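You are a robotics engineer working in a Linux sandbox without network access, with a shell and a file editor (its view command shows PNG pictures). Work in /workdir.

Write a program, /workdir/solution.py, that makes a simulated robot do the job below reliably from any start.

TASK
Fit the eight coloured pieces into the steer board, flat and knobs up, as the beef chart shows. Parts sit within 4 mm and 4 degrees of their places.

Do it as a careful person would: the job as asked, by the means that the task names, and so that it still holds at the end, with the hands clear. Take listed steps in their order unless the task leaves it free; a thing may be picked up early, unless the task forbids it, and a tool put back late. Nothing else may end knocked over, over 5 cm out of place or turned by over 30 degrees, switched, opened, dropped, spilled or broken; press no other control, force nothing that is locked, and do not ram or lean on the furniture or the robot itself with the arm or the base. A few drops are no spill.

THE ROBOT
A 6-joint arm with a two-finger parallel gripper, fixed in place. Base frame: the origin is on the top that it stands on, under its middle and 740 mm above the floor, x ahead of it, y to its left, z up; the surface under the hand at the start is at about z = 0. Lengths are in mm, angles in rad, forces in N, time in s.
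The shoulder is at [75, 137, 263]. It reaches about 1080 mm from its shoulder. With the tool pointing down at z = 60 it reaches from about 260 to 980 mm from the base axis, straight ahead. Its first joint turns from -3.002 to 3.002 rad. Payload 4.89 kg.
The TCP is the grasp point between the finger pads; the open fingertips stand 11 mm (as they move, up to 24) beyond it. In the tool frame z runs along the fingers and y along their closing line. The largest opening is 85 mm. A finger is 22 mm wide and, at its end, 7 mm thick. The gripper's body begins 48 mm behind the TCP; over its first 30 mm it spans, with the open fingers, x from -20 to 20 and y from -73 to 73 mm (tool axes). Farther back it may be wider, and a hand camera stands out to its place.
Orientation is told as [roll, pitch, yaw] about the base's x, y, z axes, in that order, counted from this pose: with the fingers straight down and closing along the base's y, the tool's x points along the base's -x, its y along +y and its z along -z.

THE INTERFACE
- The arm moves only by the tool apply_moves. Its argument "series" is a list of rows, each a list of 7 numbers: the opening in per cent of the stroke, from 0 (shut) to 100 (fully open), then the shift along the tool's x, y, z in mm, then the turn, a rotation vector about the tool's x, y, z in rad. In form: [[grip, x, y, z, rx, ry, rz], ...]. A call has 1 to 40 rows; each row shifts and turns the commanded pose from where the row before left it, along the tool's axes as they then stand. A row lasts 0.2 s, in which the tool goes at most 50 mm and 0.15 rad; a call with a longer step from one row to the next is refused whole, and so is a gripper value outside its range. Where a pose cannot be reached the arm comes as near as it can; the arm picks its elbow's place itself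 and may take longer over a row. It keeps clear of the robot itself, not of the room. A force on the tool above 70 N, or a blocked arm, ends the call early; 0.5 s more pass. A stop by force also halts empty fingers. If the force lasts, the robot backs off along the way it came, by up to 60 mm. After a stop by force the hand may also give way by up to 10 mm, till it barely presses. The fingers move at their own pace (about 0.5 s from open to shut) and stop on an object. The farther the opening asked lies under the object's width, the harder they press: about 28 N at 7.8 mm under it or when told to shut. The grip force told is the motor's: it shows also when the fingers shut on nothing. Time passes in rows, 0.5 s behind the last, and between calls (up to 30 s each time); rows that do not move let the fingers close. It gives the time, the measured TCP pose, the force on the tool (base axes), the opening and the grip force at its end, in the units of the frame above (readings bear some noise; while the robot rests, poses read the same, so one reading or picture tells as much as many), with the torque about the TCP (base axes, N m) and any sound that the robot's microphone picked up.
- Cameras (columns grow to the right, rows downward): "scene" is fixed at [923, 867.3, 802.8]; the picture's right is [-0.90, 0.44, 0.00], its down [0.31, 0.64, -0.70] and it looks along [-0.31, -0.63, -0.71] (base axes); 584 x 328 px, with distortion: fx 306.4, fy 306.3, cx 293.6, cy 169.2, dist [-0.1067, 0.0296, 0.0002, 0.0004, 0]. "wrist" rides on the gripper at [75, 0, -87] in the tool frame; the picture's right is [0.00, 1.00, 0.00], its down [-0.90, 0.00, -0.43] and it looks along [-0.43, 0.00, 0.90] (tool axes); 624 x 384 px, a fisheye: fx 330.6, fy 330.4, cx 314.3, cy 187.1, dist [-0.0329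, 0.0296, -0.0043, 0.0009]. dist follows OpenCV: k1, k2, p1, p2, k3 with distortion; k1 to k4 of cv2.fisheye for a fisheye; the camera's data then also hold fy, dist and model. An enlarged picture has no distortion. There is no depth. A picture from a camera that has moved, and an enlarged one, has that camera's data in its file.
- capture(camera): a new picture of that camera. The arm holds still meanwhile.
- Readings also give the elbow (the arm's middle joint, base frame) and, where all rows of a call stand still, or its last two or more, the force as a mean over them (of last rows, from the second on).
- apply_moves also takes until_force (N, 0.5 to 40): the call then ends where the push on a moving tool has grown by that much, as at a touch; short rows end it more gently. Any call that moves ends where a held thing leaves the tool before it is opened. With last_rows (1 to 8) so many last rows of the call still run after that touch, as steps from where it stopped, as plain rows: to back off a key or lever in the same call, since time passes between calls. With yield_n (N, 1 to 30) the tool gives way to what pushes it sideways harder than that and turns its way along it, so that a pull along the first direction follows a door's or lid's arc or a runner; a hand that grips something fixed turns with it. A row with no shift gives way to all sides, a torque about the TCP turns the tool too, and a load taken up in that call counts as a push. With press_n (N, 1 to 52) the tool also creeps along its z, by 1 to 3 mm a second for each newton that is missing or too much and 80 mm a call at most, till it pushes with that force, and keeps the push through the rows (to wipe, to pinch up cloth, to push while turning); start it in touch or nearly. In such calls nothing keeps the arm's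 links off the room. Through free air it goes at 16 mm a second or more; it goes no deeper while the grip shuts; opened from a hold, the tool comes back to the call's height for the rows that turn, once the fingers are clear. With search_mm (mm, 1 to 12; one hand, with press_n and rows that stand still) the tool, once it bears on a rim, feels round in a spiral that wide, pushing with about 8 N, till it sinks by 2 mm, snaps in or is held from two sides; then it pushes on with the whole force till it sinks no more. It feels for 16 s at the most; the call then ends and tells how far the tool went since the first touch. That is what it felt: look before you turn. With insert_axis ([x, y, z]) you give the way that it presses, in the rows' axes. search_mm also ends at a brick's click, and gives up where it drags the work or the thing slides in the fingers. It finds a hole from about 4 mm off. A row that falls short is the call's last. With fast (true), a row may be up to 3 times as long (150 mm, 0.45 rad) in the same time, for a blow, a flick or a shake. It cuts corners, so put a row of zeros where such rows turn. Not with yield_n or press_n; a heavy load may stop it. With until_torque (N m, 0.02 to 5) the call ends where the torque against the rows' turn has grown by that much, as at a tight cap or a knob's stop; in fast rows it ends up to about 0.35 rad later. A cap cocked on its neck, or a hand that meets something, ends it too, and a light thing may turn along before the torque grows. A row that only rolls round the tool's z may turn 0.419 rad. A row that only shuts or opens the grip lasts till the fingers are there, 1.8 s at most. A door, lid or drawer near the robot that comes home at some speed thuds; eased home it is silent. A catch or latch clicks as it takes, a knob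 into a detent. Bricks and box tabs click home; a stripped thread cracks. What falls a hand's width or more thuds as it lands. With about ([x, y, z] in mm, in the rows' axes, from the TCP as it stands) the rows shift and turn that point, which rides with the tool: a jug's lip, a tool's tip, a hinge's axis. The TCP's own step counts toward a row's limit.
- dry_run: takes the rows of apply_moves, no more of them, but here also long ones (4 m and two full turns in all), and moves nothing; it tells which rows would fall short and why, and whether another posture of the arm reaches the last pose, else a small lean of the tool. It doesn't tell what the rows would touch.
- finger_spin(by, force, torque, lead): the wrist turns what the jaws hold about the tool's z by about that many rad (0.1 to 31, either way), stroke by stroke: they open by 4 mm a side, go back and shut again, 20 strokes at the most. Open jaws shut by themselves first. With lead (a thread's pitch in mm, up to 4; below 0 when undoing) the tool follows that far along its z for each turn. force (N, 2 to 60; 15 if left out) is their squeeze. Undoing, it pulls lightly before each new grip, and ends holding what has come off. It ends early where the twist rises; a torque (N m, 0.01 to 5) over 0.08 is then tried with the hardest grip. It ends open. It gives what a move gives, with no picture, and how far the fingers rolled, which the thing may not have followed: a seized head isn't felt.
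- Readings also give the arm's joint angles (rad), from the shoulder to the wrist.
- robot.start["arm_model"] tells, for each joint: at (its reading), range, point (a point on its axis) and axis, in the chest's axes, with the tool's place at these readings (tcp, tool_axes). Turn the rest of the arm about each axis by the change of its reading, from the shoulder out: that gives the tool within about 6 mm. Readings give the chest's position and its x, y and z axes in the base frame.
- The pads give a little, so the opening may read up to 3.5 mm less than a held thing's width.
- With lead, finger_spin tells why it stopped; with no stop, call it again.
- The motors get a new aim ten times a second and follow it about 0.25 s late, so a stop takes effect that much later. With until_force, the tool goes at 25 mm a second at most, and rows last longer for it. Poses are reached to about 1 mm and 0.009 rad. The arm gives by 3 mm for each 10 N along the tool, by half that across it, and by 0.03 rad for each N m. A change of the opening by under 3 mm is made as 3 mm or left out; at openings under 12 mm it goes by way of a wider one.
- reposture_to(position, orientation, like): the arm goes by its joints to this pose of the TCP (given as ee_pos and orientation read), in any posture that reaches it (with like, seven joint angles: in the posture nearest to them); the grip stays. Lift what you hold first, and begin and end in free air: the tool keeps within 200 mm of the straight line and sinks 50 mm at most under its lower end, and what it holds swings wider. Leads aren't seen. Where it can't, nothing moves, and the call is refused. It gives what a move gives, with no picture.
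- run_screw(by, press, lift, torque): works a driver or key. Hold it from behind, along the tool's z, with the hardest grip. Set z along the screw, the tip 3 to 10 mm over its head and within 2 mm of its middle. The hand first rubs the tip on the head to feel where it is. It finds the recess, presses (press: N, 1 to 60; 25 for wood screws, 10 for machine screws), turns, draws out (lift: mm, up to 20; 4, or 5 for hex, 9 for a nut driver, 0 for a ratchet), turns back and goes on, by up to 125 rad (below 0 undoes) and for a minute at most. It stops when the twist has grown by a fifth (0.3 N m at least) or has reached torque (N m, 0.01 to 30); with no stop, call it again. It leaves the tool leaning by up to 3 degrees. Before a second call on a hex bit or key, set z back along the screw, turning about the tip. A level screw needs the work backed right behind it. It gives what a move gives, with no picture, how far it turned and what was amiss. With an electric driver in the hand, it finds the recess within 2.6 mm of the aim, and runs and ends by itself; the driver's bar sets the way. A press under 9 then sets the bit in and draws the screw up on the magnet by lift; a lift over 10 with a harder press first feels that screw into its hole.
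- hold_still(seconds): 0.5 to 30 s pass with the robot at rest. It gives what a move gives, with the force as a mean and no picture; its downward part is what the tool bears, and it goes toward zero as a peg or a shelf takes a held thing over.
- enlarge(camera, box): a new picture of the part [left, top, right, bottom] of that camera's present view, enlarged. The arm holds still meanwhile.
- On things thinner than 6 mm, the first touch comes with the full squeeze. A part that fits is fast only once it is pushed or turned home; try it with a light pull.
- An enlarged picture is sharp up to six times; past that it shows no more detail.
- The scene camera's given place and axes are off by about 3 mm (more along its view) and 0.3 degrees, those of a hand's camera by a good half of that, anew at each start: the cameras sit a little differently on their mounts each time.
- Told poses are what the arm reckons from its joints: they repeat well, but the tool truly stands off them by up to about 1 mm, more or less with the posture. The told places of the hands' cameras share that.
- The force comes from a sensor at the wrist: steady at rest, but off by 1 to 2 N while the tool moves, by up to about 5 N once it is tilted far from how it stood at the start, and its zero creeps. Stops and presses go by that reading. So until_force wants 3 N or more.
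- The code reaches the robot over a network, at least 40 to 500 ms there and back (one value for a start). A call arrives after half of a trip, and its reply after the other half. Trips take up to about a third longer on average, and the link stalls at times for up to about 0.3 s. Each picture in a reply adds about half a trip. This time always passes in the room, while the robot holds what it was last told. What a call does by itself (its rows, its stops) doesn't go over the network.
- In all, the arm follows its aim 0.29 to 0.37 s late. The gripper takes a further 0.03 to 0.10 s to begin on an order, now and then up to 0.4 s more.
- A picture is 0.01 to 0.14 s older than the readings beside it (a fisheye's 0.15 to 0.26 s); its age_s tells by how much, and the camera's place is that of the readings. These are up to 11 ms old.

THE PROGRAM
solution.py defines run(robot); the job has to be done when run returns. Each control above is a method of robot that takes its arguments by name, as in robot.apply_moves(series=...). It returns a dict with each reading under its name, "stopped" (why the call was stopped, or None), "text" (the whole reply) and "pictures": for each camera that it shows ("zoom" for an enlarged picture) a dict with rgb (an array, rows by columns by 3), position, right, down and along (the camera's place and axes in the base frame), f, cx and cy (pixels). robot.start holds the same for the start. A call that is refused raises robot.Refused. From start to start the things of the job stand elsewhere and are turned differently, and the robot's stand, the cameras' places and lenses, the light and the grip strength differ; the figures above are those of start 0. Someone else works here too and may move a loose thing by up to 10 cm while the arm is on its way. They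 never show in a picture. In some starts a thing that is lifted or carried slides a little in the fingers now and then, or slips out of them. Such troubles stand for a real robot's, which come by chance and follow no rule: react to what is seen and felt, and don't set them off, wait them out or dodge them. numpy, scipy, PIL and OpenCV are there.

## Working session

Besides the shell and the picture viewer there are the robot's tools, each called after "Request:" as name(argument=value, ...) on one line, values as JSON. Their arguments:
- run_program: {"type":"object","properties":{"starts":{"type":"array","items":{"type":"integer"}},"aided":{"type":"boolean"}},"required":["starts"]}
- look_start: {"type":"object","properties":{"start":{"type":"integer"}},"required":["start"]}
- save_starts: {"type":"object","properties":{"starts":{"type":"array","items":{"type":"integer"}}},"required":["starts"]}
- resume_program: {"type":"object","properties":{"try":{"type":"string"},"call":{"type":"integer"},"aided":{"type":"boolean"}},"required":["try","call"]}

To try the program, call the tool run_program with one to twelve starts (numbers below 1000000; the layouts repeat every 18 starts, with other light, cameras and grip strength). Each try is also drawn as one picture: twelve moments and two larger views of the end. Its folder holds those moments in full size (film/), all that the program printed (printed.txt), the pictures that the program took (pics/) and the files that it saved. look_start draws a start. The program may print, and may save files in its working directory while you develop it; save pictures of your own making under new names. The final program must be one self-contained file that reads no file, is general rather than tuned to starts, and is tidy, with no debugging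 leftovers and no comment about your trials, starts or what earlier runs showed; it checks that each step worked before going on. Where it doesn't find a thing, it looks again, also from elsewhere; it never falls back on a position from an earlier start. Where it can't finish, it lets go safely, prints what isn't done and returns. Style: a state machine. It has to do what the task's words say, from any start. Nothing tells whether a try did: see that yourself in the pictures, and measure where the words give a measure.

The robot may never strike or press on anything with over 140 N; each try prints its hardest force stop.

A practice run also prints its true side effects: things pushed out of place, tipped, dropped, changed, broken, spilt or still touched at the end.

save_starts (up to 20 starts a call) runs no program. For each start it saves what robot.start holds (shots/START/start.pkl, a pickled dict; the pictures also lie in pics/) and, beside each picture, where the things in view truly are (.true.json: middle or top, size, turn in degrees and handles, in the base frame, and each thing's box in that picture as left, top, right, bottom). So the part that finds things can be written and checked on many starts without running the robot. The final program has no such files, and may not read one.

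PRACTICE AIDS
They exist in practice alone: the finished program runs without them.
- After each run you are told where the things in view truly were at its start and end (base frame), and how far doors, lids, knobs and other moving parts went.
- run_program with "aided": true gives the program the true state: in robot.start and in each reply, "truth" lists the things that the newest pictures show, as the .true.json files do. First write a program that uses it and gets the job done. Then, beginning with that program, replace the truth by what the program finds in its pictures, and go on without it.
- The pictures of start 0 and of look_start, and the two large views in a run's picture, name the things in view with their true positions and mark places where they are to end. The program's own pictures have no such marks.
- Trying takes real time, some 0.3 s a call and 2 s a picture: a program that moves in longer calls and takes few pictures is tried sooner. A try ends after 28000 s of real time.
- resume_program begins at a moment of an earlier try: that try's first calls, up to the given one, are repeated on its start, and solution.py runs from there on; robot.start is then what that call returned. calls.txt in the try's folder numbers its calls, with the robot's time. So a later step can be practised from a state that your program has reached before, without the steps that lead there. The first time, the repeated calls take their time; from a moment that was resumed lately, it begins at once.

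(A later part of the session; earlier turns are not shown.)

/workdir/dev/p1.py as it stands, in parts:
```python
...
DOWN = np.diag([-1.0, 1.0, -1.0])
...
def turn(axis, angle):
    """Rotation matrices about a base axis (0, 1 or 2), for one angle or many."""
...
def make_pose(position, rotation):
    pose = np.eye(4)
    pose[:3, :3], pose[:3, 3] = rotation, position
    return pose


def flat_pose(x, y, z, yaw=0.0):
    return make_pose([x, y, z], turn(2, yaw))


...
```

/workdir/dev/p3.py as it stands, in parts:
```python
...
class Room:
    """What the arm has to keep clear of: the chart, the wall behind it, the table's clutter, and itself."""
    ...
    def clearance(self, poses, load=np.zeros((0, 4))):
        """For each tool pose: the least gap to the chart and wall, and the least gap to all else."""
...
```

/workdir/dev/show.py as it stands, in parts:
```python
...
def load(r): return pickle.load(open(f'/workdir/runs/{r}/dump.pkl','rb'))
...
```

```bash
cd /workdir/dev; cat p5*.py; cat lib.py; cat build.sh
```

```text
# --------------------------------------------------------------------------- the way into the recess

ORDER = ("round", "chuck", "sirloin", "rib", "loin", "brisket", "flank", "plate")
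HOVER = 26.0            # height of a piece's underside while it is lined up: just over the fitted ones
ALLOWED_SHIFT, ALLOWED_TURN = 3.0, np.radians(3)       # a piece that sits farther off than this is fitted anew


def way_in(shape, seated):
    """Where a piece has the most room to go down, that room, and where it then leaves the most to the others."""
    offsets = np.mgrid[-3:3.1:0.2, -3:3.1:0.2].reshape(2, -1).T
    offsets = offsets[np.linalg.norm(offsets, axis=1) <= 3]
    own = shape.outline + shape.home
    moved, others = own + offsets[:, None], [apply(pose, at_height(SHAPES[name].outline, 0))[:, :2]
                                             for name, pose in seated.items()]
    gaps = [depth_in(RECESS, moved), -depth_in(own, RECESS - offsets[:, None])]
    for other in others:
        gaps += [-depth_in(other, moved), -depth_in(own, other - offsets[:, None])]
    room = np.concatenate(gaps, 1).min(1)
    entry = np.argmax(room - 0.05 * np.linalg.norm(offsets, axis=1))
    beyond = shape.edge + shape.home + 3 * shape.normal
    open_sides = np.any([(depth_in(other.cut, beyond) > 0) & (name not in seated) for name, other in SHAPES.items()], 0)
    away = -unit(shape.normal[open_sides].sum(0))
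    wish = offsets @ away - 0.4 * (offsets**2).sum(1) - 10 * np.maximum(0.6 - room, 0)
    rest = np.argmax(wish) if open_sides.any() else entry
    return shape.home + offsets[entry], room[entry], shape.home + offsets[rest]


# --------------------------------------------------------------------------- the job

MOST_SETBACKS = 8       # for any one piece


class Job:
    """A state machine: each state is a method that does one step, checks it and returns the next state."""

    def __init__(self, robot):
        self.robot = robot
        self.room = Room()
        self.arm = Arm(robot, self.room)
        self.chart_in_scene = None      # the chart as the scene camera has it, to notice when it is moved
        self.board = None
        self.height_error = 0.0         # how much too high the hand camera sees things
        self.seated = {}                # the fitted pieces' poses, in the board's frame
        self.sightings = {}             # where each loose piece was last seen
        self.overview = None            # the latest picture of the whole board
        self.shape = None               # the piece in work
        self.piece = None               # its pose while it lies
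        self.grip = None                # the tool's pose in its frame
        self.in_view = None             # its pose in the hand camera's frame, while it is held
        self.misses = 0                 # how often fitting it has been begun anew since it was taken
        self.setbacks = Counter()
        self.takes = Counter()

    def run(self):
        state = self.survey
        while state is not None:
            try:
                print(f"[{self.arm.reading['time']:.0f}]", state.__name__, self.shape and self.shape.name)  # DEBUG
                state = state()
            except (Setback, self.robot.Refused) as trouble:
                name = self.shape.name if self.shape else "board"
                print(f"Setback with the {name}: {trouble}")
                self.setbacks[name] += 1
                state = self.recover if self.setbacks[name] <= MOST_SETBACKS + 3 else self.give_up

    # ----- looking round

    def sweep(self):
        """Yields pictures of the table that the hand camera takes from one place after another."""
        for distance, heights in ((600, (430, 520)), (230, (300, 380, 460)), (880, (430, 520))):
            for bearing in np.radians([0, 35, 70, 105, -35, -70, -105]):
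                target = np.array([AXIS_X + distance * np.cos(bearing), distance * np.sin(bearing), 0])
                if self.room.chart is not None and not self.room.on_table(target):
                    continue
                if self.arm.face(target + at_height(rectangle(-60, -60, 60, 60), 0), heights):
                    yield self.arm.capture("wrist")

    def views(self):
        """Yields the scene camera's picture, then those of a sweep, with the scene again in between."""
        yield self.arm.capture("scene")
        for view in self.sweep():
            yield view
            yield self.arm.capture("scene")

    def spots(self, view, shape):
        """Where on the table a picture may show a piece; from afar, the board's lettering is left out."""
        places = [place for place in spot_piece(view, shape, self.room.chart) if self.room.on_table(place)]
        if view.opening is None and self.board is not None:
            return [place for place in places if depth_in(BOARD_OUTLINE, apply(inverse(self.board), place)) < -12]
        return places

    def look_over_scene(self):
        """A new picture of the scene; notes where loose pieces show and whether the chart has been moved."""
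        scene = self.arm.capture("scene")
        chart = find_chart(scene)
        if chart is not None and chart_evidence(scene, chart) > chart_evidence(scene, self.chart_in_scene) + 2:
            self.room.chart = self.chart_in_scene = chart
            self.measure_chart()
        self.note_spots(scene)
        return scene

    def note_spots(self, view):
        for name, shape in SHAPES.items():
            spots = self.spots(view, shape)
            if spots and name not in self.seated:
                self.sightings[name] = spots[0]

    def measure_chart(self):
        chart = self.room.chart
        normal = chart[:3, :3] @ (0, -np.sin(CHART_SLOPE), np.cos(CHART_SLOPE))
        if self.arm.face(apply(chart, on_chart(PRINT_EDGE[::10])), (380, 450, 520), normal):
            fit = fit_edges(self.arm.close_up(), ChartModel(), chart, [10, 10, 2, 0.004, 0.004, 0.03], [3, 1.5], 25)
            print("   chart", fit.share, fit.count, (inverse(chart) @ fit.pose)[:3, 3])  # DEBUG
            if fit.share > 0.6:
                self.room.chart = levelled(fit.pose, 0)

    def seated_pieces(self):
        return [(SHAPES[name], pose, THICKNESS - 3) for name, pose in self.seated.items()]

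    def survey(self):
        """Finds the chart, which the arm must not touch."""
        self.arm.move(shifted(self.arm.pose, max(340 - self.arm.pose[2, 3], 5) * UP))
        self.room.chart = next((chart for chart in map(find_chart, self.views()) if chart is not None), None)
        if self.room.chart is None:
            raise Setback("the chart is nowhere to be seen")
        self.chart_in_scene = self.room.chart
        scene = self.arm.capture("scene")
        fit = find_board(scene, self.room.on_table)
        self.board = fit and levelled(fit.pose, 0)
        self.note_spots(scene)
        self.measure_chart()
        return self.check

    def seek_board(self):
        """Finds the board, and makes sure of it from above."""
        self.board = None
        for view in self.views():
            fit = find_board(view, self.room.on_table)
            if fit is not None and self.look_at_board(levelled(fit.pose, 0)):
                return self.inspect
        raise Setback("the board is nowhere to be seen")

    def board_in(self, view, guess, pieces):
        """The board as a near view has it, where it was guessed to be or else anywhere; or None."""
        fit = measure_board(view, guess, pieces)
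        if fit is None:
            fit = find_board(view, self.room.on_table)
            fit = fit and measure_board(view, fit.pose, pieces)
        return fit

    def look_at_board(self, guess):
        """Measures the board from above, and the pieces in it; tells whether it was there."""
        if not self.arm.face(apply(guess, at_height(grid_in(RIM, 20, -12), BOARD_TOP)), (260, 300, 350)):
            return False
        view = self.overview = self.arm.close_up()
        fit = self.board_in(view, guess, self.seated_pieces())
        DUMP.append(dict(kind="board", view=self.arm.last, cast=self.arm.casts["wrist"], width=view.opening, board=guess, seated=dict(self.seated), truth=self.arm.truth))  # DEBUG
        if fit is None:
            return False
        self.board, self.height_error = levelled(fit.pose, 0), fit.pose[2, 3]
        print("   board", round(fit.share, 2), fit.count, fit.pose[:3, 3].round(1), np.degrees(yaw_of(fit.pose)).round(2))  # DEBUG
        poses = {name: measure_seated(view, shape, fit.pose, shape.seat) for name, shape in SHAPES.items()}
        self.seated = {name: pose for name, pose in poses.items() if pose is not None}
        return True

    def is_fitted(self, name):
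        pose = self.seated.get(name)
        return (pose is not None and np.linalg.norm(pose[:2, 3] - SHAPES[name].home) < ALLOWED_SHIFT
                and abs(yaw_of(pose)) < ALLOWED_TURN)

    def check(self):
        """Looks at the board anew."""
        if self.room.chart is None:
            return self.survey
        return self.inspect if self.board is not None and self.look_at_board(self.board) else self.seek_board

    def inspect(self):
        """Chooses the next piece, by what the board was last seen to hold."""
        waiting = [name for name in ORDER if not self.is_fitted(name)
                   and max(self.setbacks[name], self.takes[name]) < MOST_SETBACKS]
        if not waiting:
            return self.finish
        self.shape = SHAPES[min(waiting, key=lambda name: self.setbacks[name] // 3)]
        if self.shape.name not in self.seated:
            return self.find
        self.piece = self.board @ self.seated.pop(self.shape.name)
        return self.approach

    # ----- taking a piece

    def looks_for(self, shape):
        """Yields pictures that may show a piece well enough to measure it, the cheapest first."""
        yield self.overview
        remembered = self.sightings.get(shape.name)
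        scene = self.look_over_scene()
        places = self.spots(scene, shape)[:3]
        for place in places:
            corner = np.clip(scene.project(place) - (48, 27), 0, scene.size - (96, 54))
            yield self.arm.enlarge("scene", (*corner, *(corner + (96, 54))))
        if remembered is not None and all(np.linalg.norm(place - remembered) > 50 for place in places):
            places.insert(0, remembered)
        yield from self.looks_at(places)
        for view in self.sweep():
            yield from self.looks_at(self.spots(view, shape)[:2])

    def looks_at(self, places):
        for place in places:
            if self.arm.face(place + at_height(rectangle(-70, -70, 70, 70), 0), (240, 300, 380)):
                yield self.arm.close_up()

    def measure_in(self, view):
        """The pose of the piece in work, wherever it shows in a picture; or None."""
        poses = (measure_loose(view, self.shape, place) for place in self.spots(view, self.shape)[:3])
        pose = next((pose for pose in poses if pose is not None), None)
        if pose is None:
            return None
        pose = shifted(pose, -self.height_error * UP)
        on_board = depth_in(BOARD_OUTLINE, apply(inverse(self.board), pose[:3, 3])) > 0
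        level = min((RECESS_FLOOR, BOARD_TOP) if on_board else (0.0,), key=lambda z: abs(pose[2, 3] - z))
        return levelled(pose, level) if tilt_of(pose) < 0.04 and pose[2, 3] < level + 5 else pose

    def find(self):
        """Finds the piece in work."""
        for view in self.looks_for(self.shape):
            self.piece = self.measure_in(view)
            if self.piece is not None:
                self.sightings[self.shape.name] = self.piece[:3, 3]
                return self.approach
        self.setbacks[self.shape.name] += 2
        raise Setback("it is nowhere to be seen")

    def approach(self):
        """Brings the hand over the knob, till a look from there shows that it stands right."""
        for looks in range(5):
            costs = grip_costs(self.room, self.piece, self.board @ self.shape.seat)
            stand_offs = moved_by(self.piece @ GRIPS, back=STAND_OFF)
            near = np.array([apart(pose, self.arm.pose, 100) < 20 for pose in stand_offs]) & (looks > 0)
            costs -= 1.5 * near
            for _ in range(10):
                best = np.argmin(costs)
                if not np.isfinite(costs[best]):
                    raise Setback("its knob is out of reach")
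                self.grip = GRIPS[best]
                stand_off, *rest = pick_up_poses(self.piece @ self.grip, self.piece[2, 3])
                print("   grip", np.degrees(GRIP_KINDS[best, :2]).round(), GRIP_KINDS[best, 2], costs[best].round(1), near[best], self.piece[:3, 3].round(1), np.degrees([yaw_of(self.piece), tilt_of(self.piece)]).round(1))  # DEBUG
                if near[best] and self.arm.accepts([stand_off, *rest]):
                    return self.grasp
                if not near[best] and self.arm.travel(stand_off, rest):
                    break
                costs[[apart(self.grip, other, 100) < 15 for other in GRIPS]] = np.inf
            else:
                raise Setback("no way leads to its knob")
            self.piece = self.measure_in(self.arm.close_up())
            DUMP.append(dict(kind="stand", view=self.arm.last, cast=self.arm.casts["wrist"], width=self.arm.reading["width"], shape=self.shape.name, piece=self.piece, board=self.board, chart=self.room.chart, truth=self.arm.truth))  # DEBUG
            if self.piece is None:
                self.overview = self.arm.capture("wrist")
                raise Setback("it no longer lies where it was seen")
        raise Setback("it doesn't lie still")

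    def grasp(self):
        """Takes the piece by its knob and lifts it."""
        stand_off, tool, *lift = pick_up_poses(self.piece @ self.grip, self.piece[2, 3])
        self.takes[self.shape.name] += 1
        self.arm.move(moved_by(tool, back=50), moved_by(tool, back=28))
        if self.arm.feel(tool, 7, 4):
            if apart(self.arm.pose, tool, 0) > 5:
                raise Setback("the fingers met something on their way to the knob")
            self.arm.move(moved_by(self.arm.pose, back=3))
        self.arm.set_grip(SHUT)
        print("   width", self.arm.reading["width"], self.arm.reading["wrist_force"], (inverse(tool) @ self.arm.pose)[:3, 3].round(1))  # DEBUG
        if not self.arm.holds_knob:
            raise Setback("the fingers missed the knob")
        self.grip = inverse(self.piece) @ self.arm.pose
        self.misses = 0
        self.arm.load = carried_balls(self.shape, inverse(self.grip))
        self.arm.move(*lift)
        return self.carry

    # ----- carrying it

    def held_pose(self):
        if not self.arm.holds_knob:
            raise Setback("it slipped out of the fingers")
        return self.arm.pose @ inverse(self.grip)

    def carry(self):
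        """Takes the piece to above its seat, if it can be fitted as it is held."""
        self.held_pose()
        over, *rest = stages = put_down_poses(self.board @ self.shape.seat @ self.grip, RECESS_FLOOR)
        upright = -0.3 < self.grip[2, 0] < 0.58 and abs(self.grip[2, 1]) < 0.3
        cost = awkwardness(self.room, [pose[None] for pose in stages])[0]
        print("   carry cost", cost, upright)  # DEBUG
        return self.lower if upright and cost < REGRIP_COST + 4 and self.arm.travel(over, rest) else self.set_aside

    def free_places(self):
        """Places on the bare table, among the job's things, that have room for the piece in work."""
        scene = self.look_over_scene()
        others = [place[:2] for name, place in self.sightings.items()
                  if name != self.shape.name and name not in self.seated]
        known = np.array([place[:2] for place in self.sightings.values()]
                         + list(apply(self.board, at_height(BOARD_OUTLINE, 0))[:, :2]), np.float32)
        places = at_height(grid_in(cv2.convexHull(known)[:, 0].astype(float), 25, 0), 0)
        need = self.shape.radius
        free = depth_in(BOARD_OUTLINE, apply(inverse(self.board), places)) < -need - 15
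        free &= apply(inverse(self.room.chart), places)[:, 1] < -CHART_HALF_DEPTH - need - 15
        for other in others:
            free &= np.linalg.norm(places[:, :2] - other, axis=1) > need + 75
        places = places[free]
        patch = places[:, None] + at_height(grid_in(rectangle(-need, -need, need, need), 8, 0), 0)
        coloured = sum(scene.share(colour, patch) for colour in COLOURS)
        return places[np.argsort(coloured + np.linalg.norm(places - self.board[:3, 3], axis=1) / 5000)]

    def set_aside(self):
        """Sets the piece down where it can be taken with a grip that also serves at its seat."""
        here = self.held_pose()
        poses = np.array([flat_pose(*place, yaw) for place in self.free_places()[:60]
                          for yaw in np.radians(np.arange(0, 360, 15))]).reshape(-1, 4, 4)
        if not len(poses):
            raise Setback("the table has no free place")
        costs = awkwardness(self.room, put_down_poses(poses @ self.grip, 0), self.arm.load)
        costs += np.repeat(np.arange(len(poses) // 24), 24) / 60 + np.linalg.norm(poses[:, :3, 3] - here[:3, 3], axis=1) / 600
        order = np.argsort(costs)[:np.isfinite(costs).sum()][:200:10]
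        seat = self.board @ self.shape.seat
        for index in sorted(order, key=lambda i: costs[i] + grip_costs(self.room, poses[i], seat).min())[:5]:
            over, *rest = put_down_poses(poses[index] @ self.grip, 0)
            if self.arm.travel(over, rest):
                self.set_down()
                return self.approach
        raise Setback("no way leads to a free place")

    def set_down(self):
        """Lowers the piece till it touches, and lets it go."""
        height = self.held_pose()[2, 3]
        if height > 12:
            self.arm.feel(shifted(self.arm.pose, (8 - height) * UP), 5, 4)
        if self.arm.holds_knob and self.held_pose()[2, 3] < 10:
            self.arm.feel(shifted(self.arm.pose, -14 * UP), 4, 2)
        self.piece = levelled(self.held_pose(), 0)
        self.sightings[self.shape.name] = self.piece[:3, 3]
        self.let_go()

    def let_go(self):
        self.arm.load = NO_LOAD
        self.arm.set_grip(RELEASE)
        self.arm.move(moved_by(self.arm.pose, back=25))
        self.arm.grip = AJAR
        self.arm.move(moved_by(self.arm.pose, back=STAND_OFF - 25))

    # ----- fitting it

    def sight(self):
        """A picture of the held piece, and the board as it shows there. Using both cancels the camera's errors."""
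        view = self.arm.capture("wrist")
        held = self.shape, inverse(self.board) @ self.held_pose(), 0
        board = self.board_in(view, self.board, self.seated_pieces() + [held])
        DUMP.append(dict(kind="sight", view=self.arm.last, cast=self.arm.casts["wrist"], width=view.opening, shape=self.shape.name, held=self.held_pose(), board=self.board, seated=dict(self.seated), tool=self.arm.pose, truth=self.arm.truth, time=self.arm.reading["time"]))  # DEBUG
        if board is None:
            raise Setback("the board no longer lies where it was seen")
        self.board = levelled(board.pose, 0)
        print("   sight board", round(board.share, 2), board.count, board.pose[:3, 3].round(1))  # DEBUG
        return view, board.pose

    def relate(self, view, board):
        """The held piece's pose in the frame of the board in a picture; also renews the grip's pose."""
        held = inverse(board) @ view.pose @ self.in_view
        self.grip = inverse(self.board @ held) @ self.arm.pose
        return held

    def tool_for(self, place, z):
        """The tool's pose that puts the held piece at a place and height in the board's frame."""
        return self.board @ flat_pose(*place, z) @ self.grip

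    def raise_piece(self, z):
        """Lifts the held piece straight up, till its lowest corner is at height z."""
        lowest = apply(self.held_pose(), self.shape.corners)[:, 2].min()
        self.arm.move(shifted(self.arm.pose, max(z - lowest, 3) * UP))

    def lower(self):
        """Measures how the piece hangs in the fingers, then brings it down to just above its way into the recess."""
        entry, _, _ = way_in(self.shape, self.seated)
        view, board = self.sight()
        pose = measure_held(view, self.shape, board @ inverse(self.board) @ self.held_pose())
        if pose is None:
            raise Setback("it doesn't show in the fingers as it was taken")
        self.in_view = inverse(view.pose) @ pose
        if apart(self.relate(view, board), shifted(self.shape.seat, (CARRY - RECESS_FLOOR) * UP), 100) > 12:
            self.count_miss("it doesn't keep still over its seat")
            self.raise_piece(CARRY)
            return self.carry
        self.arm.move(self.tool_for(entry, CARRY))
        if self.arm.feel(self.tool_for(entry, HOVER), 6, 4):
            raise Setback("it met something above its seat")
        return self.align

    def align(self):
        """Lines the piece up with its way into the recess."""
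        entry, room, _ = way_in(self.shape, self.seated)
        radius = 0.8 * self.shape.radius
        for looks in range(6):
            view, board = self.sight()
            held = self.relate(view, board)
            error = apart(levelled(held, 0), flat_pose(*entry, 0), radius)
            print("   align", (held[:2, 3] - entry).round(2), held[2, 3].round(1), np.degrees(yaw_of(held)).round(2), "error", error.round(2), "room", room.round(2))  # DEBUG
            if error > 4 or (self.misses < 2 and not still_held(view, self.shape, view.pose @ self.in_view)):
                break
            allowed = max(0.4 * room, 0.3) + 0.08 * looks
            if error < allowed:
                return self.insert
            self.arm.adjust(self.tool_for(entry, HOVER), radius, allowed - 0.1)
        return self.try_again("it couldn't be lined up")

    def count_miss(self, trouble):
        self.misses += 1
        if self.misses > 4:
            raise Setback(trouble)

    def try_again(self, trouble):
        self.count_miss(trouble)
        self.raise_piece(CARRY)
        return self.carry

    def insert(self):
        """Lowers the piece to the floor of the recess, slides it to its place and lets it go."""
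        _, _, rest = way_in(self.shape, self.seated)
        self.arm.feel(shifted(self.arm.pose, (RECESS_FLOOR + 2 - self.held_pose()[2, 3]) * UP), 4, 2)
        print("   down", self.held_pose()[2, 3].round(1), self.arm.reading["stopped"], self.arm.reading["wrist_force"])  # DEBUG
        if self.held_pose()[2, 3] > RECESS_FLOOR + 3.5:
            return self.try_again("it doesn't go into the recess")
        self.arm.feel(self.tool_for(rest, RECESS_FLOOR + 1.5), 4, 2)
        touched = self.arm.feel(shifted(self.arm.pose, -6 * UP), 4, 2)
        print("   floor", touched, self.held_pose()[2, 3].round(1), self.arm.reading["wrist_force"], "rest", (rest - self.shape.home).round(1))  # DEBUG
        self.held_pose()
        self.let_go()
        self.seated[self.shape.name] = flat_pose(*rest, RECESS_FLOOR)
        return self.check

    # ----- setbacks and the end

    def recover(self):
        """Gets the hand empty and into free air."""
        if self.arm.holds_knob:
            try:
                self.raise_piece(CARRY)
                self.set_aside()
            except Setback:
                if self.arm.holds_knob:
                    self.set_down()
        self.arm.load = NO_LOAD
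        if self.arm.pose[2, 3] < 100:
            self.let_go()
        self.arm.set_grip(AJAR)
        return self.check

    def give_up(self):
        """Lets go of what the hand holds, as gently as it still can."""
        try:
            if self.arm.holds_knob:
                self.set_down()
        except (Setback, self.robot.Refused):
            self.arm.set_grip(AJAR)
        return self.finish

    def finish(self):
        missing = [name for name in ORDER if not self.is_fitted(name)]
        print("Not fitted: " + ", ".join(missing) if missing else "All eight pieces are in the board.")


DUMP = []  # DEBUG
def run(robot):
    np.set_printoptions(precision=2, suppress=True, linewidth=200)  # DEBUG
    Job(robot).run()
    import pickle; pickle.dump(DUMP, open("dump.pkl", "wb"))  # DEBUG
import os
_d=os.path.dirname(os.path.abspath(__file__))
exec(compile(''.join(open(f'{_d}/p{i}.py').read() for i in (1,2,3,4,5) if os.path.exists(f'{_d}/p{i}.py')),'sol','exec'))
#!/bin/sh
cd /workdir/dev
if [ "$1" = final ]; then cat p[1-5].py | grep -v '# DEBUG' > ../solution.py; else cat p[1-5].py > ../solution.py; fi
python -m py_compile ../solution.py && wc -l ../solution.py
```

```bash
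cd /workdir/dev; cat t_far.py; cat show.py; ls ../runs; ls ../runs/014*; cat ../runs/014*8/printed.txt | head -60
```

```text
from lib import *
import pickle,json
np.set_printoptions(precision=1,suppress=True,linewidth=200)
for s in range(18):
    d=pickle.load(open(f'../shots/{s}/start.pkl','rb')); p=d['pictures']['scene']
    T={t['name'].split()[0]:t for t in json.load(open(f'../shots/{s}/pics/000_scene.true.json'))['things']}
    room=Room(); room.chart=find_chart(View(p,colour_cast(p['rgb'])))
    if 'beef' in T: room.chart=flat_pose(*T['beef']['centre'][:2],0,np.radians(T['beef']['yaw']))
    B=flat_pose(*T['steer']['centre'][:2],0,np.radians(T['steer']['yaw'])); o=[]
    for n,sh in SHAPES.items():
        if n not in T: o.append(f'{n}:?'); continue
        c=(sh.outline.min(0)+sh.outline.max(0))/2
        P=flat_pose(*T[n]['centre'][:2],0,np.radians(T[n]['yaw']))@flat_pose(*-c,0)
        g=grip_costs(room,P,B@sh.seat); b=g.argmin()
        if g[b]>3: o.append(f'{n}:{g[b]:.1f} tilt{np.degrees(GRIP_KINDS[b,1]):.0f} sh{GRIP_KINDS[b,2]:.0f} r{np.linalg.norm(P[:2,3]):.0f}')
    print(s,o)
from lib import *
import pickle,sys
from PIL import Image
np.set_printoptions(precision=2,suppress=True,linewidth=200)
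def load(r): return pickle.load(open(f'/workdir/runs/{r}/dump.pkl','rb'))
def mkview(d): return View(d['view'],d['cast'],d['width'])
def draw(v,items,box=None,k=3,gamma=1):
    im=v.rgb.clip(0,255)
    im=(255*(im/255)**gamma).astype(np.uint8)
    x0,y0,x1,y1=box or (0,0,*v.size)
    im=cv2.resize(im[y0:y1,x0:x1],None,fx=k,fy=k,interpolation=cv2.INTER_CUBIC)
    for pts,c in items:
        for q in v.project(pts):
            cv2.circle(im,tuple(np.round((q+.5-(x0,y0))*k-.5).astype(int).tolist()),1 if k>2 else 0,c,-1)
    return im
def grid(ims,n,path='/tmp/a.png'):
    h=max(i.shape[0] for i in ims); w=max(i.shape[1] for i in ims)
    ims=[np.pad(i,((0,h-i.shape[0]),(0,w-i.shape[1]),(0,0))) for i in ims]
    while len(ims)%n: ims.append(np.zeros_like(ims[0]))
    Image.fromarray(np.concatenate([np.concatenate(ims[i:i+n],1) for i in range(0,len(ims),n)])).save(path)
002_start2
003_start15
004_start0
005_start16
005_start17
006_start17
007_start17
008_start17
009_start16
009_start17
010_start16
010_start17
011_start0
011_start17
012_start17
013_start17
013_start7
014_start15
014_start2
014_start3
014_start8
../runs/014_start15:
calls.txt
dump.pkl
film
film.png
pics
printed.txt
solution.py

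../runs/014_start2:
calls.txt
dump.pkl
film
film.png
pics
printed.txt
solution.py

../runs/014_start3:
calls.txt
dump.pkl
film
film.png
pics
printed.txt
solution.py

../runs/014_start8:
calls.txt
dump.pkl
film
film.png
pics
printed.txt
solution.py
[0] survey None
   chart 1.0 795 [ 1.87  4.73 -4.5 ]
[7] check None
   board 0.89 884 [608.8 188.2  -4.3] 36.03
[11] inspect None
[11] find round
   loose round 2.04 [1062.1  281.9   -2.1] 0.4
[11] approach round
   grip [120.  42.] 1.0 15.1 False [1062.1  281.9    0. ] [47.3  0. ]
   loose round 2.04 [1064.8  277.    -5.1] 0.1
   grip [120.  42.] 1.0 14.5 True [1064.8  277.     0. ] [47.1  0. ]
[22] grasp round
   width 0.0 [1.7, -1.0, -0.4] [ 0.5  0.8 -0.3]
Setback with the round: the fingers missed the knob
[29] recover round
[37] check round
   board 0.9 976 [605.9 187.3  -4.6] 36.05
[42] inspect round
[42] find round
   loose round 2.05 [1101.3  228.2   -1.7] 0.3
[42] approach round
Setback with the round: its knob is out of reach
[42] recover round
[45] check round
   board 0.9 982 [605.7 187.6  -4.3] 36.06
[48] inspect round
[48] find round
   loose round 2.05 [1101.3  228.2   -1.8] 0.3
[48] approach round
Setback with the round: its knob is out of reach
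[48] recover round
[51] check round
   board 0.9 983 [605.7 187.6  -4.3] 36.06
[54] inspect round
[54] find chuck
   loose chuck 2.0 [273.  -16.3  -1.2] 0.2
[54] approach chuck
   grip [300.  20.] 0.0 1.5 False [273.  -16.3   0. ] [54.  0.]
   loose chuck 2.05 [273.2 -18.2  -5.1] 0.1
   grip [300.  20.] 0.0 0.0 True [273.2 -18.2   0. ] [53.7  0. ]
[62] grasp chuck
   width 15.6 [-0.9, -0.1, 0.6] [-0.   0.   0.4]
[72] carry chuck
   carry cost 0.042662134436073335 True
[77] lower chuck
   sight board 0.91 384 [607.1 189.1  -4.6]
   held 0.98/195 [ 0.4 -0.2 -0. ] [ 0.   0.  -0.3] 0.98/194 [ 0.4 -0.3 -0.1] [ 0.1  0.4 -0.4]
[82] align chuck
   sight board 0.83 337 [607.2 189.4  -4.3]
   align [0.27 0.49] 26.1 0.24 error 0.74 room 2.69
   kept 0.98 1.0
[82] insert chuck
   down 11.5 None [-0.9, 0.3, 0.4]
   floor True 9.9 [-0.7, 0.3, 1.4] rest [-0.4  0.2]
[93] check chuck
   board 0.9 842 [608.3 189.   -4.4] 36.04
   seated chuck 1.0 249 1.0 -1.0 [-0.22 -0.56] -0.27
[96] inspect chuck
[96] find sirloin
   loose sirloin 2.05 [358.7  55.4  -0.6] 0.0
```

```bash
cd /workdir; grep -n "Setback" runs/01[2-4]*/printed.txt | head -50; ls shots | head -40; cat shots/8/pics/*scene*.true.json | head -80
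```

```text
runs/013_start17/printed.txt:16:Setback with the round: a move ended early (stopped in row 30: the held thing left the tool; the commanded pose is now the measured one)
runs/013_start17/printed.txt:59:Setback with the chuck: a move ended early (stopped in row 5: the held thing left the tool; the commanded pose is now the measured one)
runs/013_start17/printed.txt:280:Setback with the plate: it couldn't be lined up
runs/013_start17/printed.txt:336:Setback with the plate: it couldn't be lined up
runs/013_start17/printed.txt:365:Setback with the plate: it met something above its seat
runs/013_start17/printed.txt:453:Setback with the plate: it couldn't be lined up
runs/013_start7/printed.txt:40:Setback with the chuck: a move ended early (stopped in row 8: the held thing left the tool; the commanded pose is now the measured one)
runs/013_start7/printed.txt:50:Setback with the chuck: it no longer lies where it was seen
runs/013_start7/printed.txt:60:Setback with the chuck: it no longer lies where it was seen
runs/013_start7/printed.txt:221:Setback with the plate: a move ended early (stopped in row 6: the held thing left the tool; the commanded pose is now the measured one)
runs/014_start15/printed.txt:14:Setback with the round: the fingers missed the knob
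runs/014_start3/printed.txt:66:Setback with the sirloin: the fingers missed the knob
runs/014_start8/printed.txt:14:Setback with the round: the fingers missed the knob
runs/014_start8/printed.txt:22:Setback with the round: its knob is out of reach
runs/014_start8/printed.txt:30:Setback with the round: its knob is out of reach
runs/014_start8/printed.txt:250:Setback with the round: its knob is out of reach
runs/014_start8/printed.txt:265:Setback with the round: its knob is out of reach
runs/014_start8/printed.txt:280:Setback with the round: its knob is out of reach
runs/014_start8/printed.txt:295:Setback with the round: its knob is out of reach
runs/014_start8/printed.txt:310:Setback with the round: its knob is out of reach
0
1
10
11
12
13
14
15
16
17
2
3
4
5
6
7
8
9
{"time_s": 0.0, "things": [{"name": "steer board", "centre": [608.0, 188.0, 10.0], "size": [390.0, 250.0, 20.0], "yaw": 36.0, "tilt": 0, "foot_top_z": [0.0, 20.0], "box": [232, 147, 359, 246]}, {"name": "chuck piece", "centre": [278.0, -25.0, 16.0], "size": [74.0, 77.0, 32.0], "yaw": 54.0, "tilt": 0, "foot_top_z": [0.0, 32.0], "box": [354, 135, 375, 149]}, {"name": "rib piece", "centre": [409.0, -74.0, 16.0], "size": [50.0, 73.0, 32.0], "yaw": 144.0, "tilt": 0, "foot_top_z": [0.0, 32.0], "box": [322, 131, 337, 145]}, {"name": "loin piece", "centre": [924.0, 412.0, 16.0], "size": [52.0, 66.0, 32.0], "yaw": 9.0, "tilt": 0, "foot_top_z": [0.0, 32.0], "box": [202, 251, 224, 274]}, {"name": "sirloin piece", "centre": [351.0, 52.0, 16.0], "size": [50.0, 78.0, 32.0], "yaw": -93.0, "tilt": 0, "foot_top_z": [0.0, 32.0], "box": [342, 150, 364, 162]}, {"name": "round piece", "centre": [1068.0, 275.0, 16.0], "size": [57.0, 122.0, 32.0], "yaw": 47.0, "tilt": 0, "foot_top_z": [0.0, 32.0], "box": [147, 224, 182, 246]}, {"name":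 "flank piece", "centre": [752.0, 429.0, 16.0], "size": [73.0, 58.0, 32.0], "yaw": -69.0, "tilt": 0, "foot_top_z": [0.0, 32.0], "box": [260, 244, 284, 270]}, {"name": "plate piece", "centre": [914.0, 266.0, 16.0], "size": [69.0, 59.0, 32.0], "yaw": -54.0, "tilt": 0, "foot_top_z": [0.0, 32.0], "box": [199, 213, 225, 236]}, {"name": "brisket piece", "centre": [539.0, -198.0, 16.0], "size": [61.0, 54.0, 32.0], "yaw": -102.0, "tilt": 0, "foot_top_z": [0.0, 32.0], "box": [285, 119, 297, 130]}, {"name": "beef chart", "centre": [796.0, -29.0, 133.0], "size": [420.0, 193.0, 265.0], "yaw": -131.0, "tilt": 0, "foot_top_z": [0.0, 265.0], "box": [175, 72, 284, 206]}]}
```

```bash
cd /workdir/dev; cat > t_r.py <<'E'
from lib import *
import pickle,json
np.set_printoptions(precision=2,suppress=True,linewidth=200)
d=pickle.load(open('../shots/8/start.pkl','rb'))
for j in d['arm_model']['joints'] if 'joints' in d['arm_model'] else [d['arm_model']]: print(j)
room=Room(); room.chart=flat_pose(796,-29,0,np.radians(-131))
for P in ((1064.8,277),(1101.3,228.2),(1057,269)):
  piece=flat_pose(*P,0,np.radians(47))
  res=[]
  for tilt in (30,36,42,48,54,60,66,72):
    for lean in (-30,-20,-10,0,10,20,30):
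        T=[]
        for yaw in range(0,360,3):
            R=turn(2,np.radians(yaw))@turn(1,np.radians(tilt))@turn(0,np.radians(lean))@DOWN
            T.append(make_pose(np.array([*P,27.5])-17.5*R[:,2],R))
        c,r,j=room.clearance(np.array(T))
        ok=r>0
        if ok.any():
            b=np.argmax(np.where(ok,c,-1e3)); res.append((c[b].round(1),r[b].round(1),tilt,lean,b*3,j[b].round(2)))
  print(P)
  for x in sorted(res,key=lambda x:-x[0])[:6]: print('  ',x)
for s in range(18):
    T={t['name'].split()[0]:t for t in json.load(open(f'../shots/{s}/pics/000_scene.true.json'))['things']}
    print(s,[(n,int(np.hypot(t['centre'][0]-60,t['centre'][1]))) for n,t in T.items() if np.hypot(t['centre'][0]-60,t['centre'][1])>880])
E
python t_r.py; python t_far.py
```

```text
{'at': [-0.49882, 0.22044, 0.0, 1.79071, 2.01097, 1.5708, -0.49916], 'range': [[-2.96706, 2.96706], [-1.65806, 1.95477], [0.0, 0.0], [0.03491, 2.86234], [-1.15192, 4.76475], [-2.96706, 2.96706], [-3.05433, 3.05433]], 'point': [[60.0, 0.0, 0.0], [126.0, 121.2, 0.0], [126.0, 121.2, 0.0], [144.9, -38.3, 414.8], [456.4, -207.9, 247.7], [517.1, -96.4, 247.7], [604.9, -144.2, 147.7]], 'axis': [[0.0, 0.0, 1.0], [0.4783, 0.8782, 0.0], [0.0, 0.0, 0.0], [0.4783, 0.8782, 0.0], [-0.4783, -0.8782, 0.0], [-0.8782, 0.4783, 0.0001], [0.0, 0.0001, -1.0]], 'slides': [False, False, False, False, False, False, False], 'tcp': [604.9, -144.2, 5.7], 'tool_axes': [[-1.0, -0.0003, 0.0], [-0.0003, 1.0, 0.0001], [0.0, 0.0001, -1.0]]}
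(1064.8, 277)
   (np.float64(22.8), np.float64(3.8), 36, 30, np.int64(207), array([0.23, 1.67, 0.1 , 2.49, 1.94, 2.93]))
   (np.float64(21.9), np.float64(17.6), 48, 0, np.int64(162), array([ 0.24,  1.67,  0.13,  2.55,  1.97, -2.75]))
   (np.float64(21.5), np.float64(9.4), 42, -20, np.int64(135), array([ 0.23,  1.64,  0.17,  2.53,  1.93, -2.4 ]))
   (np.float64(21.4), np.float64(15.8), 42, -10, np.int64(150), array([ 0.22,  1.63,  0.15,  2.47,  1.89, -2.58]))
   (np.float64(21.4), np.float64(21.3), 42, 0, np.int64(165), array([ 0.22,  1.64,  0.12,  2.44,  1.88, -2.77]))
   (np.float64(20.8), np.float64(15.8), 42, 10, np.int64(180), array([ 0.22,  1.62,  0.17,  2.49,  1.89, -2.97]))
(1101.3, 228.2)
   (np.float64(-42.0), np.float64(2.2), 42, 30, np.int64(216), array([0.13, 1.69, 0.12, 2.67, 1.73, 2.77]))
   (np.float64(-42.3), np.float64(9.4), 42, 20, np.int64(207), array([0.11, 1.68, 0.09, 2.56, 1.67, 2.88]))
   (np.float64(-42.5), np.float64(9.4), 42, -20, np.int64(150), array([ 0.11,  1.68,  0.09,  2.57,  1.67, -2.68]))
   (np.float64(-42.8), np.float64(2.2), 42, -30, np.int64(135), array([ 0.13,  1.68,  0.14,  2.68,  1.72, -2.5 ]))
   (np.float64(-42.8), np.float64(6.9), 48, 20, np.int64(201), array([0.13, 1.69, 0.13, 2.7 , 1.74, 2.98]))
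   (np.float64(-43.7), np.float64(3.8), 36, -30, np.int64(135), array([ 0.11,  1.67,  0.12,  2.58,  1.66, -2.45]))
(1057, 269)
   (np.float64(29.8), np.float64(17.6), 48, 0, np.int64(156), array([ 0.25,  1.68,  0.11,  2.5 ,  2.05, -2.66]))
   (np.float64(29.4), np.float64(9.4), 42, -20, np.int64(129), array([ 0.24,  1.63,  0.17,  2.5 ,  2.01, -2.31]))
   (np.float64(29.1), np.float64(15.8), 42, -10, np.int64(144), array([ 0.23,  1.62,  0.17,  2.45,  1.97, -2.49]))
   (np.float64(29.1), np.float64(21.3), 42, 0, np.int64(159), array([ 0.23,  1.62,  0.16,  2.42,  1.95, -2.68]))
   (np.float64(28.6), np.float64(15.8), 42, 10, np.int64(174), array([ 0.23,  1.61,  0.19,  2.46,  1.96, -2.88]))
   (np.float64(28.5), np.float64(3.8), 36, -30, np.int64(114), array([ 0.24,  1.62,  0.21,  2.52,  1.99, -2.08]))
0 [('round', 909), ('flank', 898), ('plate', 1008)]
1 [('round', 919)]
2 [('chuck', 1027), ('rib', 882)]
3 [('round', 941), ('flank', 920)]
4 [('round', 997), ('flank', 1010)]
5 [('round', 1032), ('flank', 945), ('plate', 913)]
6 [('loin', 898), ('round', 1029), ('plate', 919)]
7 [('loin', 975), ('round', 1003), ('plate', 1048)]
8 [('loin', 957), ('round', 1044), ('plate', 894)]
9 [('loin', 919), ('round', 956)]
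10 [('round', 914)]
11 [('round', 1000), ('flank', 972), ('plate', 925)]
12 [('brisket', 934)]
13 [('round', 1012), ('flank', 894), ('plate', 919)]
14 []
15 []
16 [('round', 917)]
17 []
0 []
1 []
2 ['chuck:3.9 tilt28 sh0 r1086']
3 ['chuck:4.7 tilt28 sh0 r242']
4 []
5 ['round:5.5 tilt28 sh0 r1083']
6 ['round:4.3 tilt28 sh0 r1084']
7 ['plate:20.9 tilt45 sh1 r1104']
8 ['round:16.0 tilt42 sh1 r1099']
9 []
10 []
11 []
12 []
13 []
14 []
15 ['loin:6.1 tilt28 sh0 r172']
16 []
17 []
```

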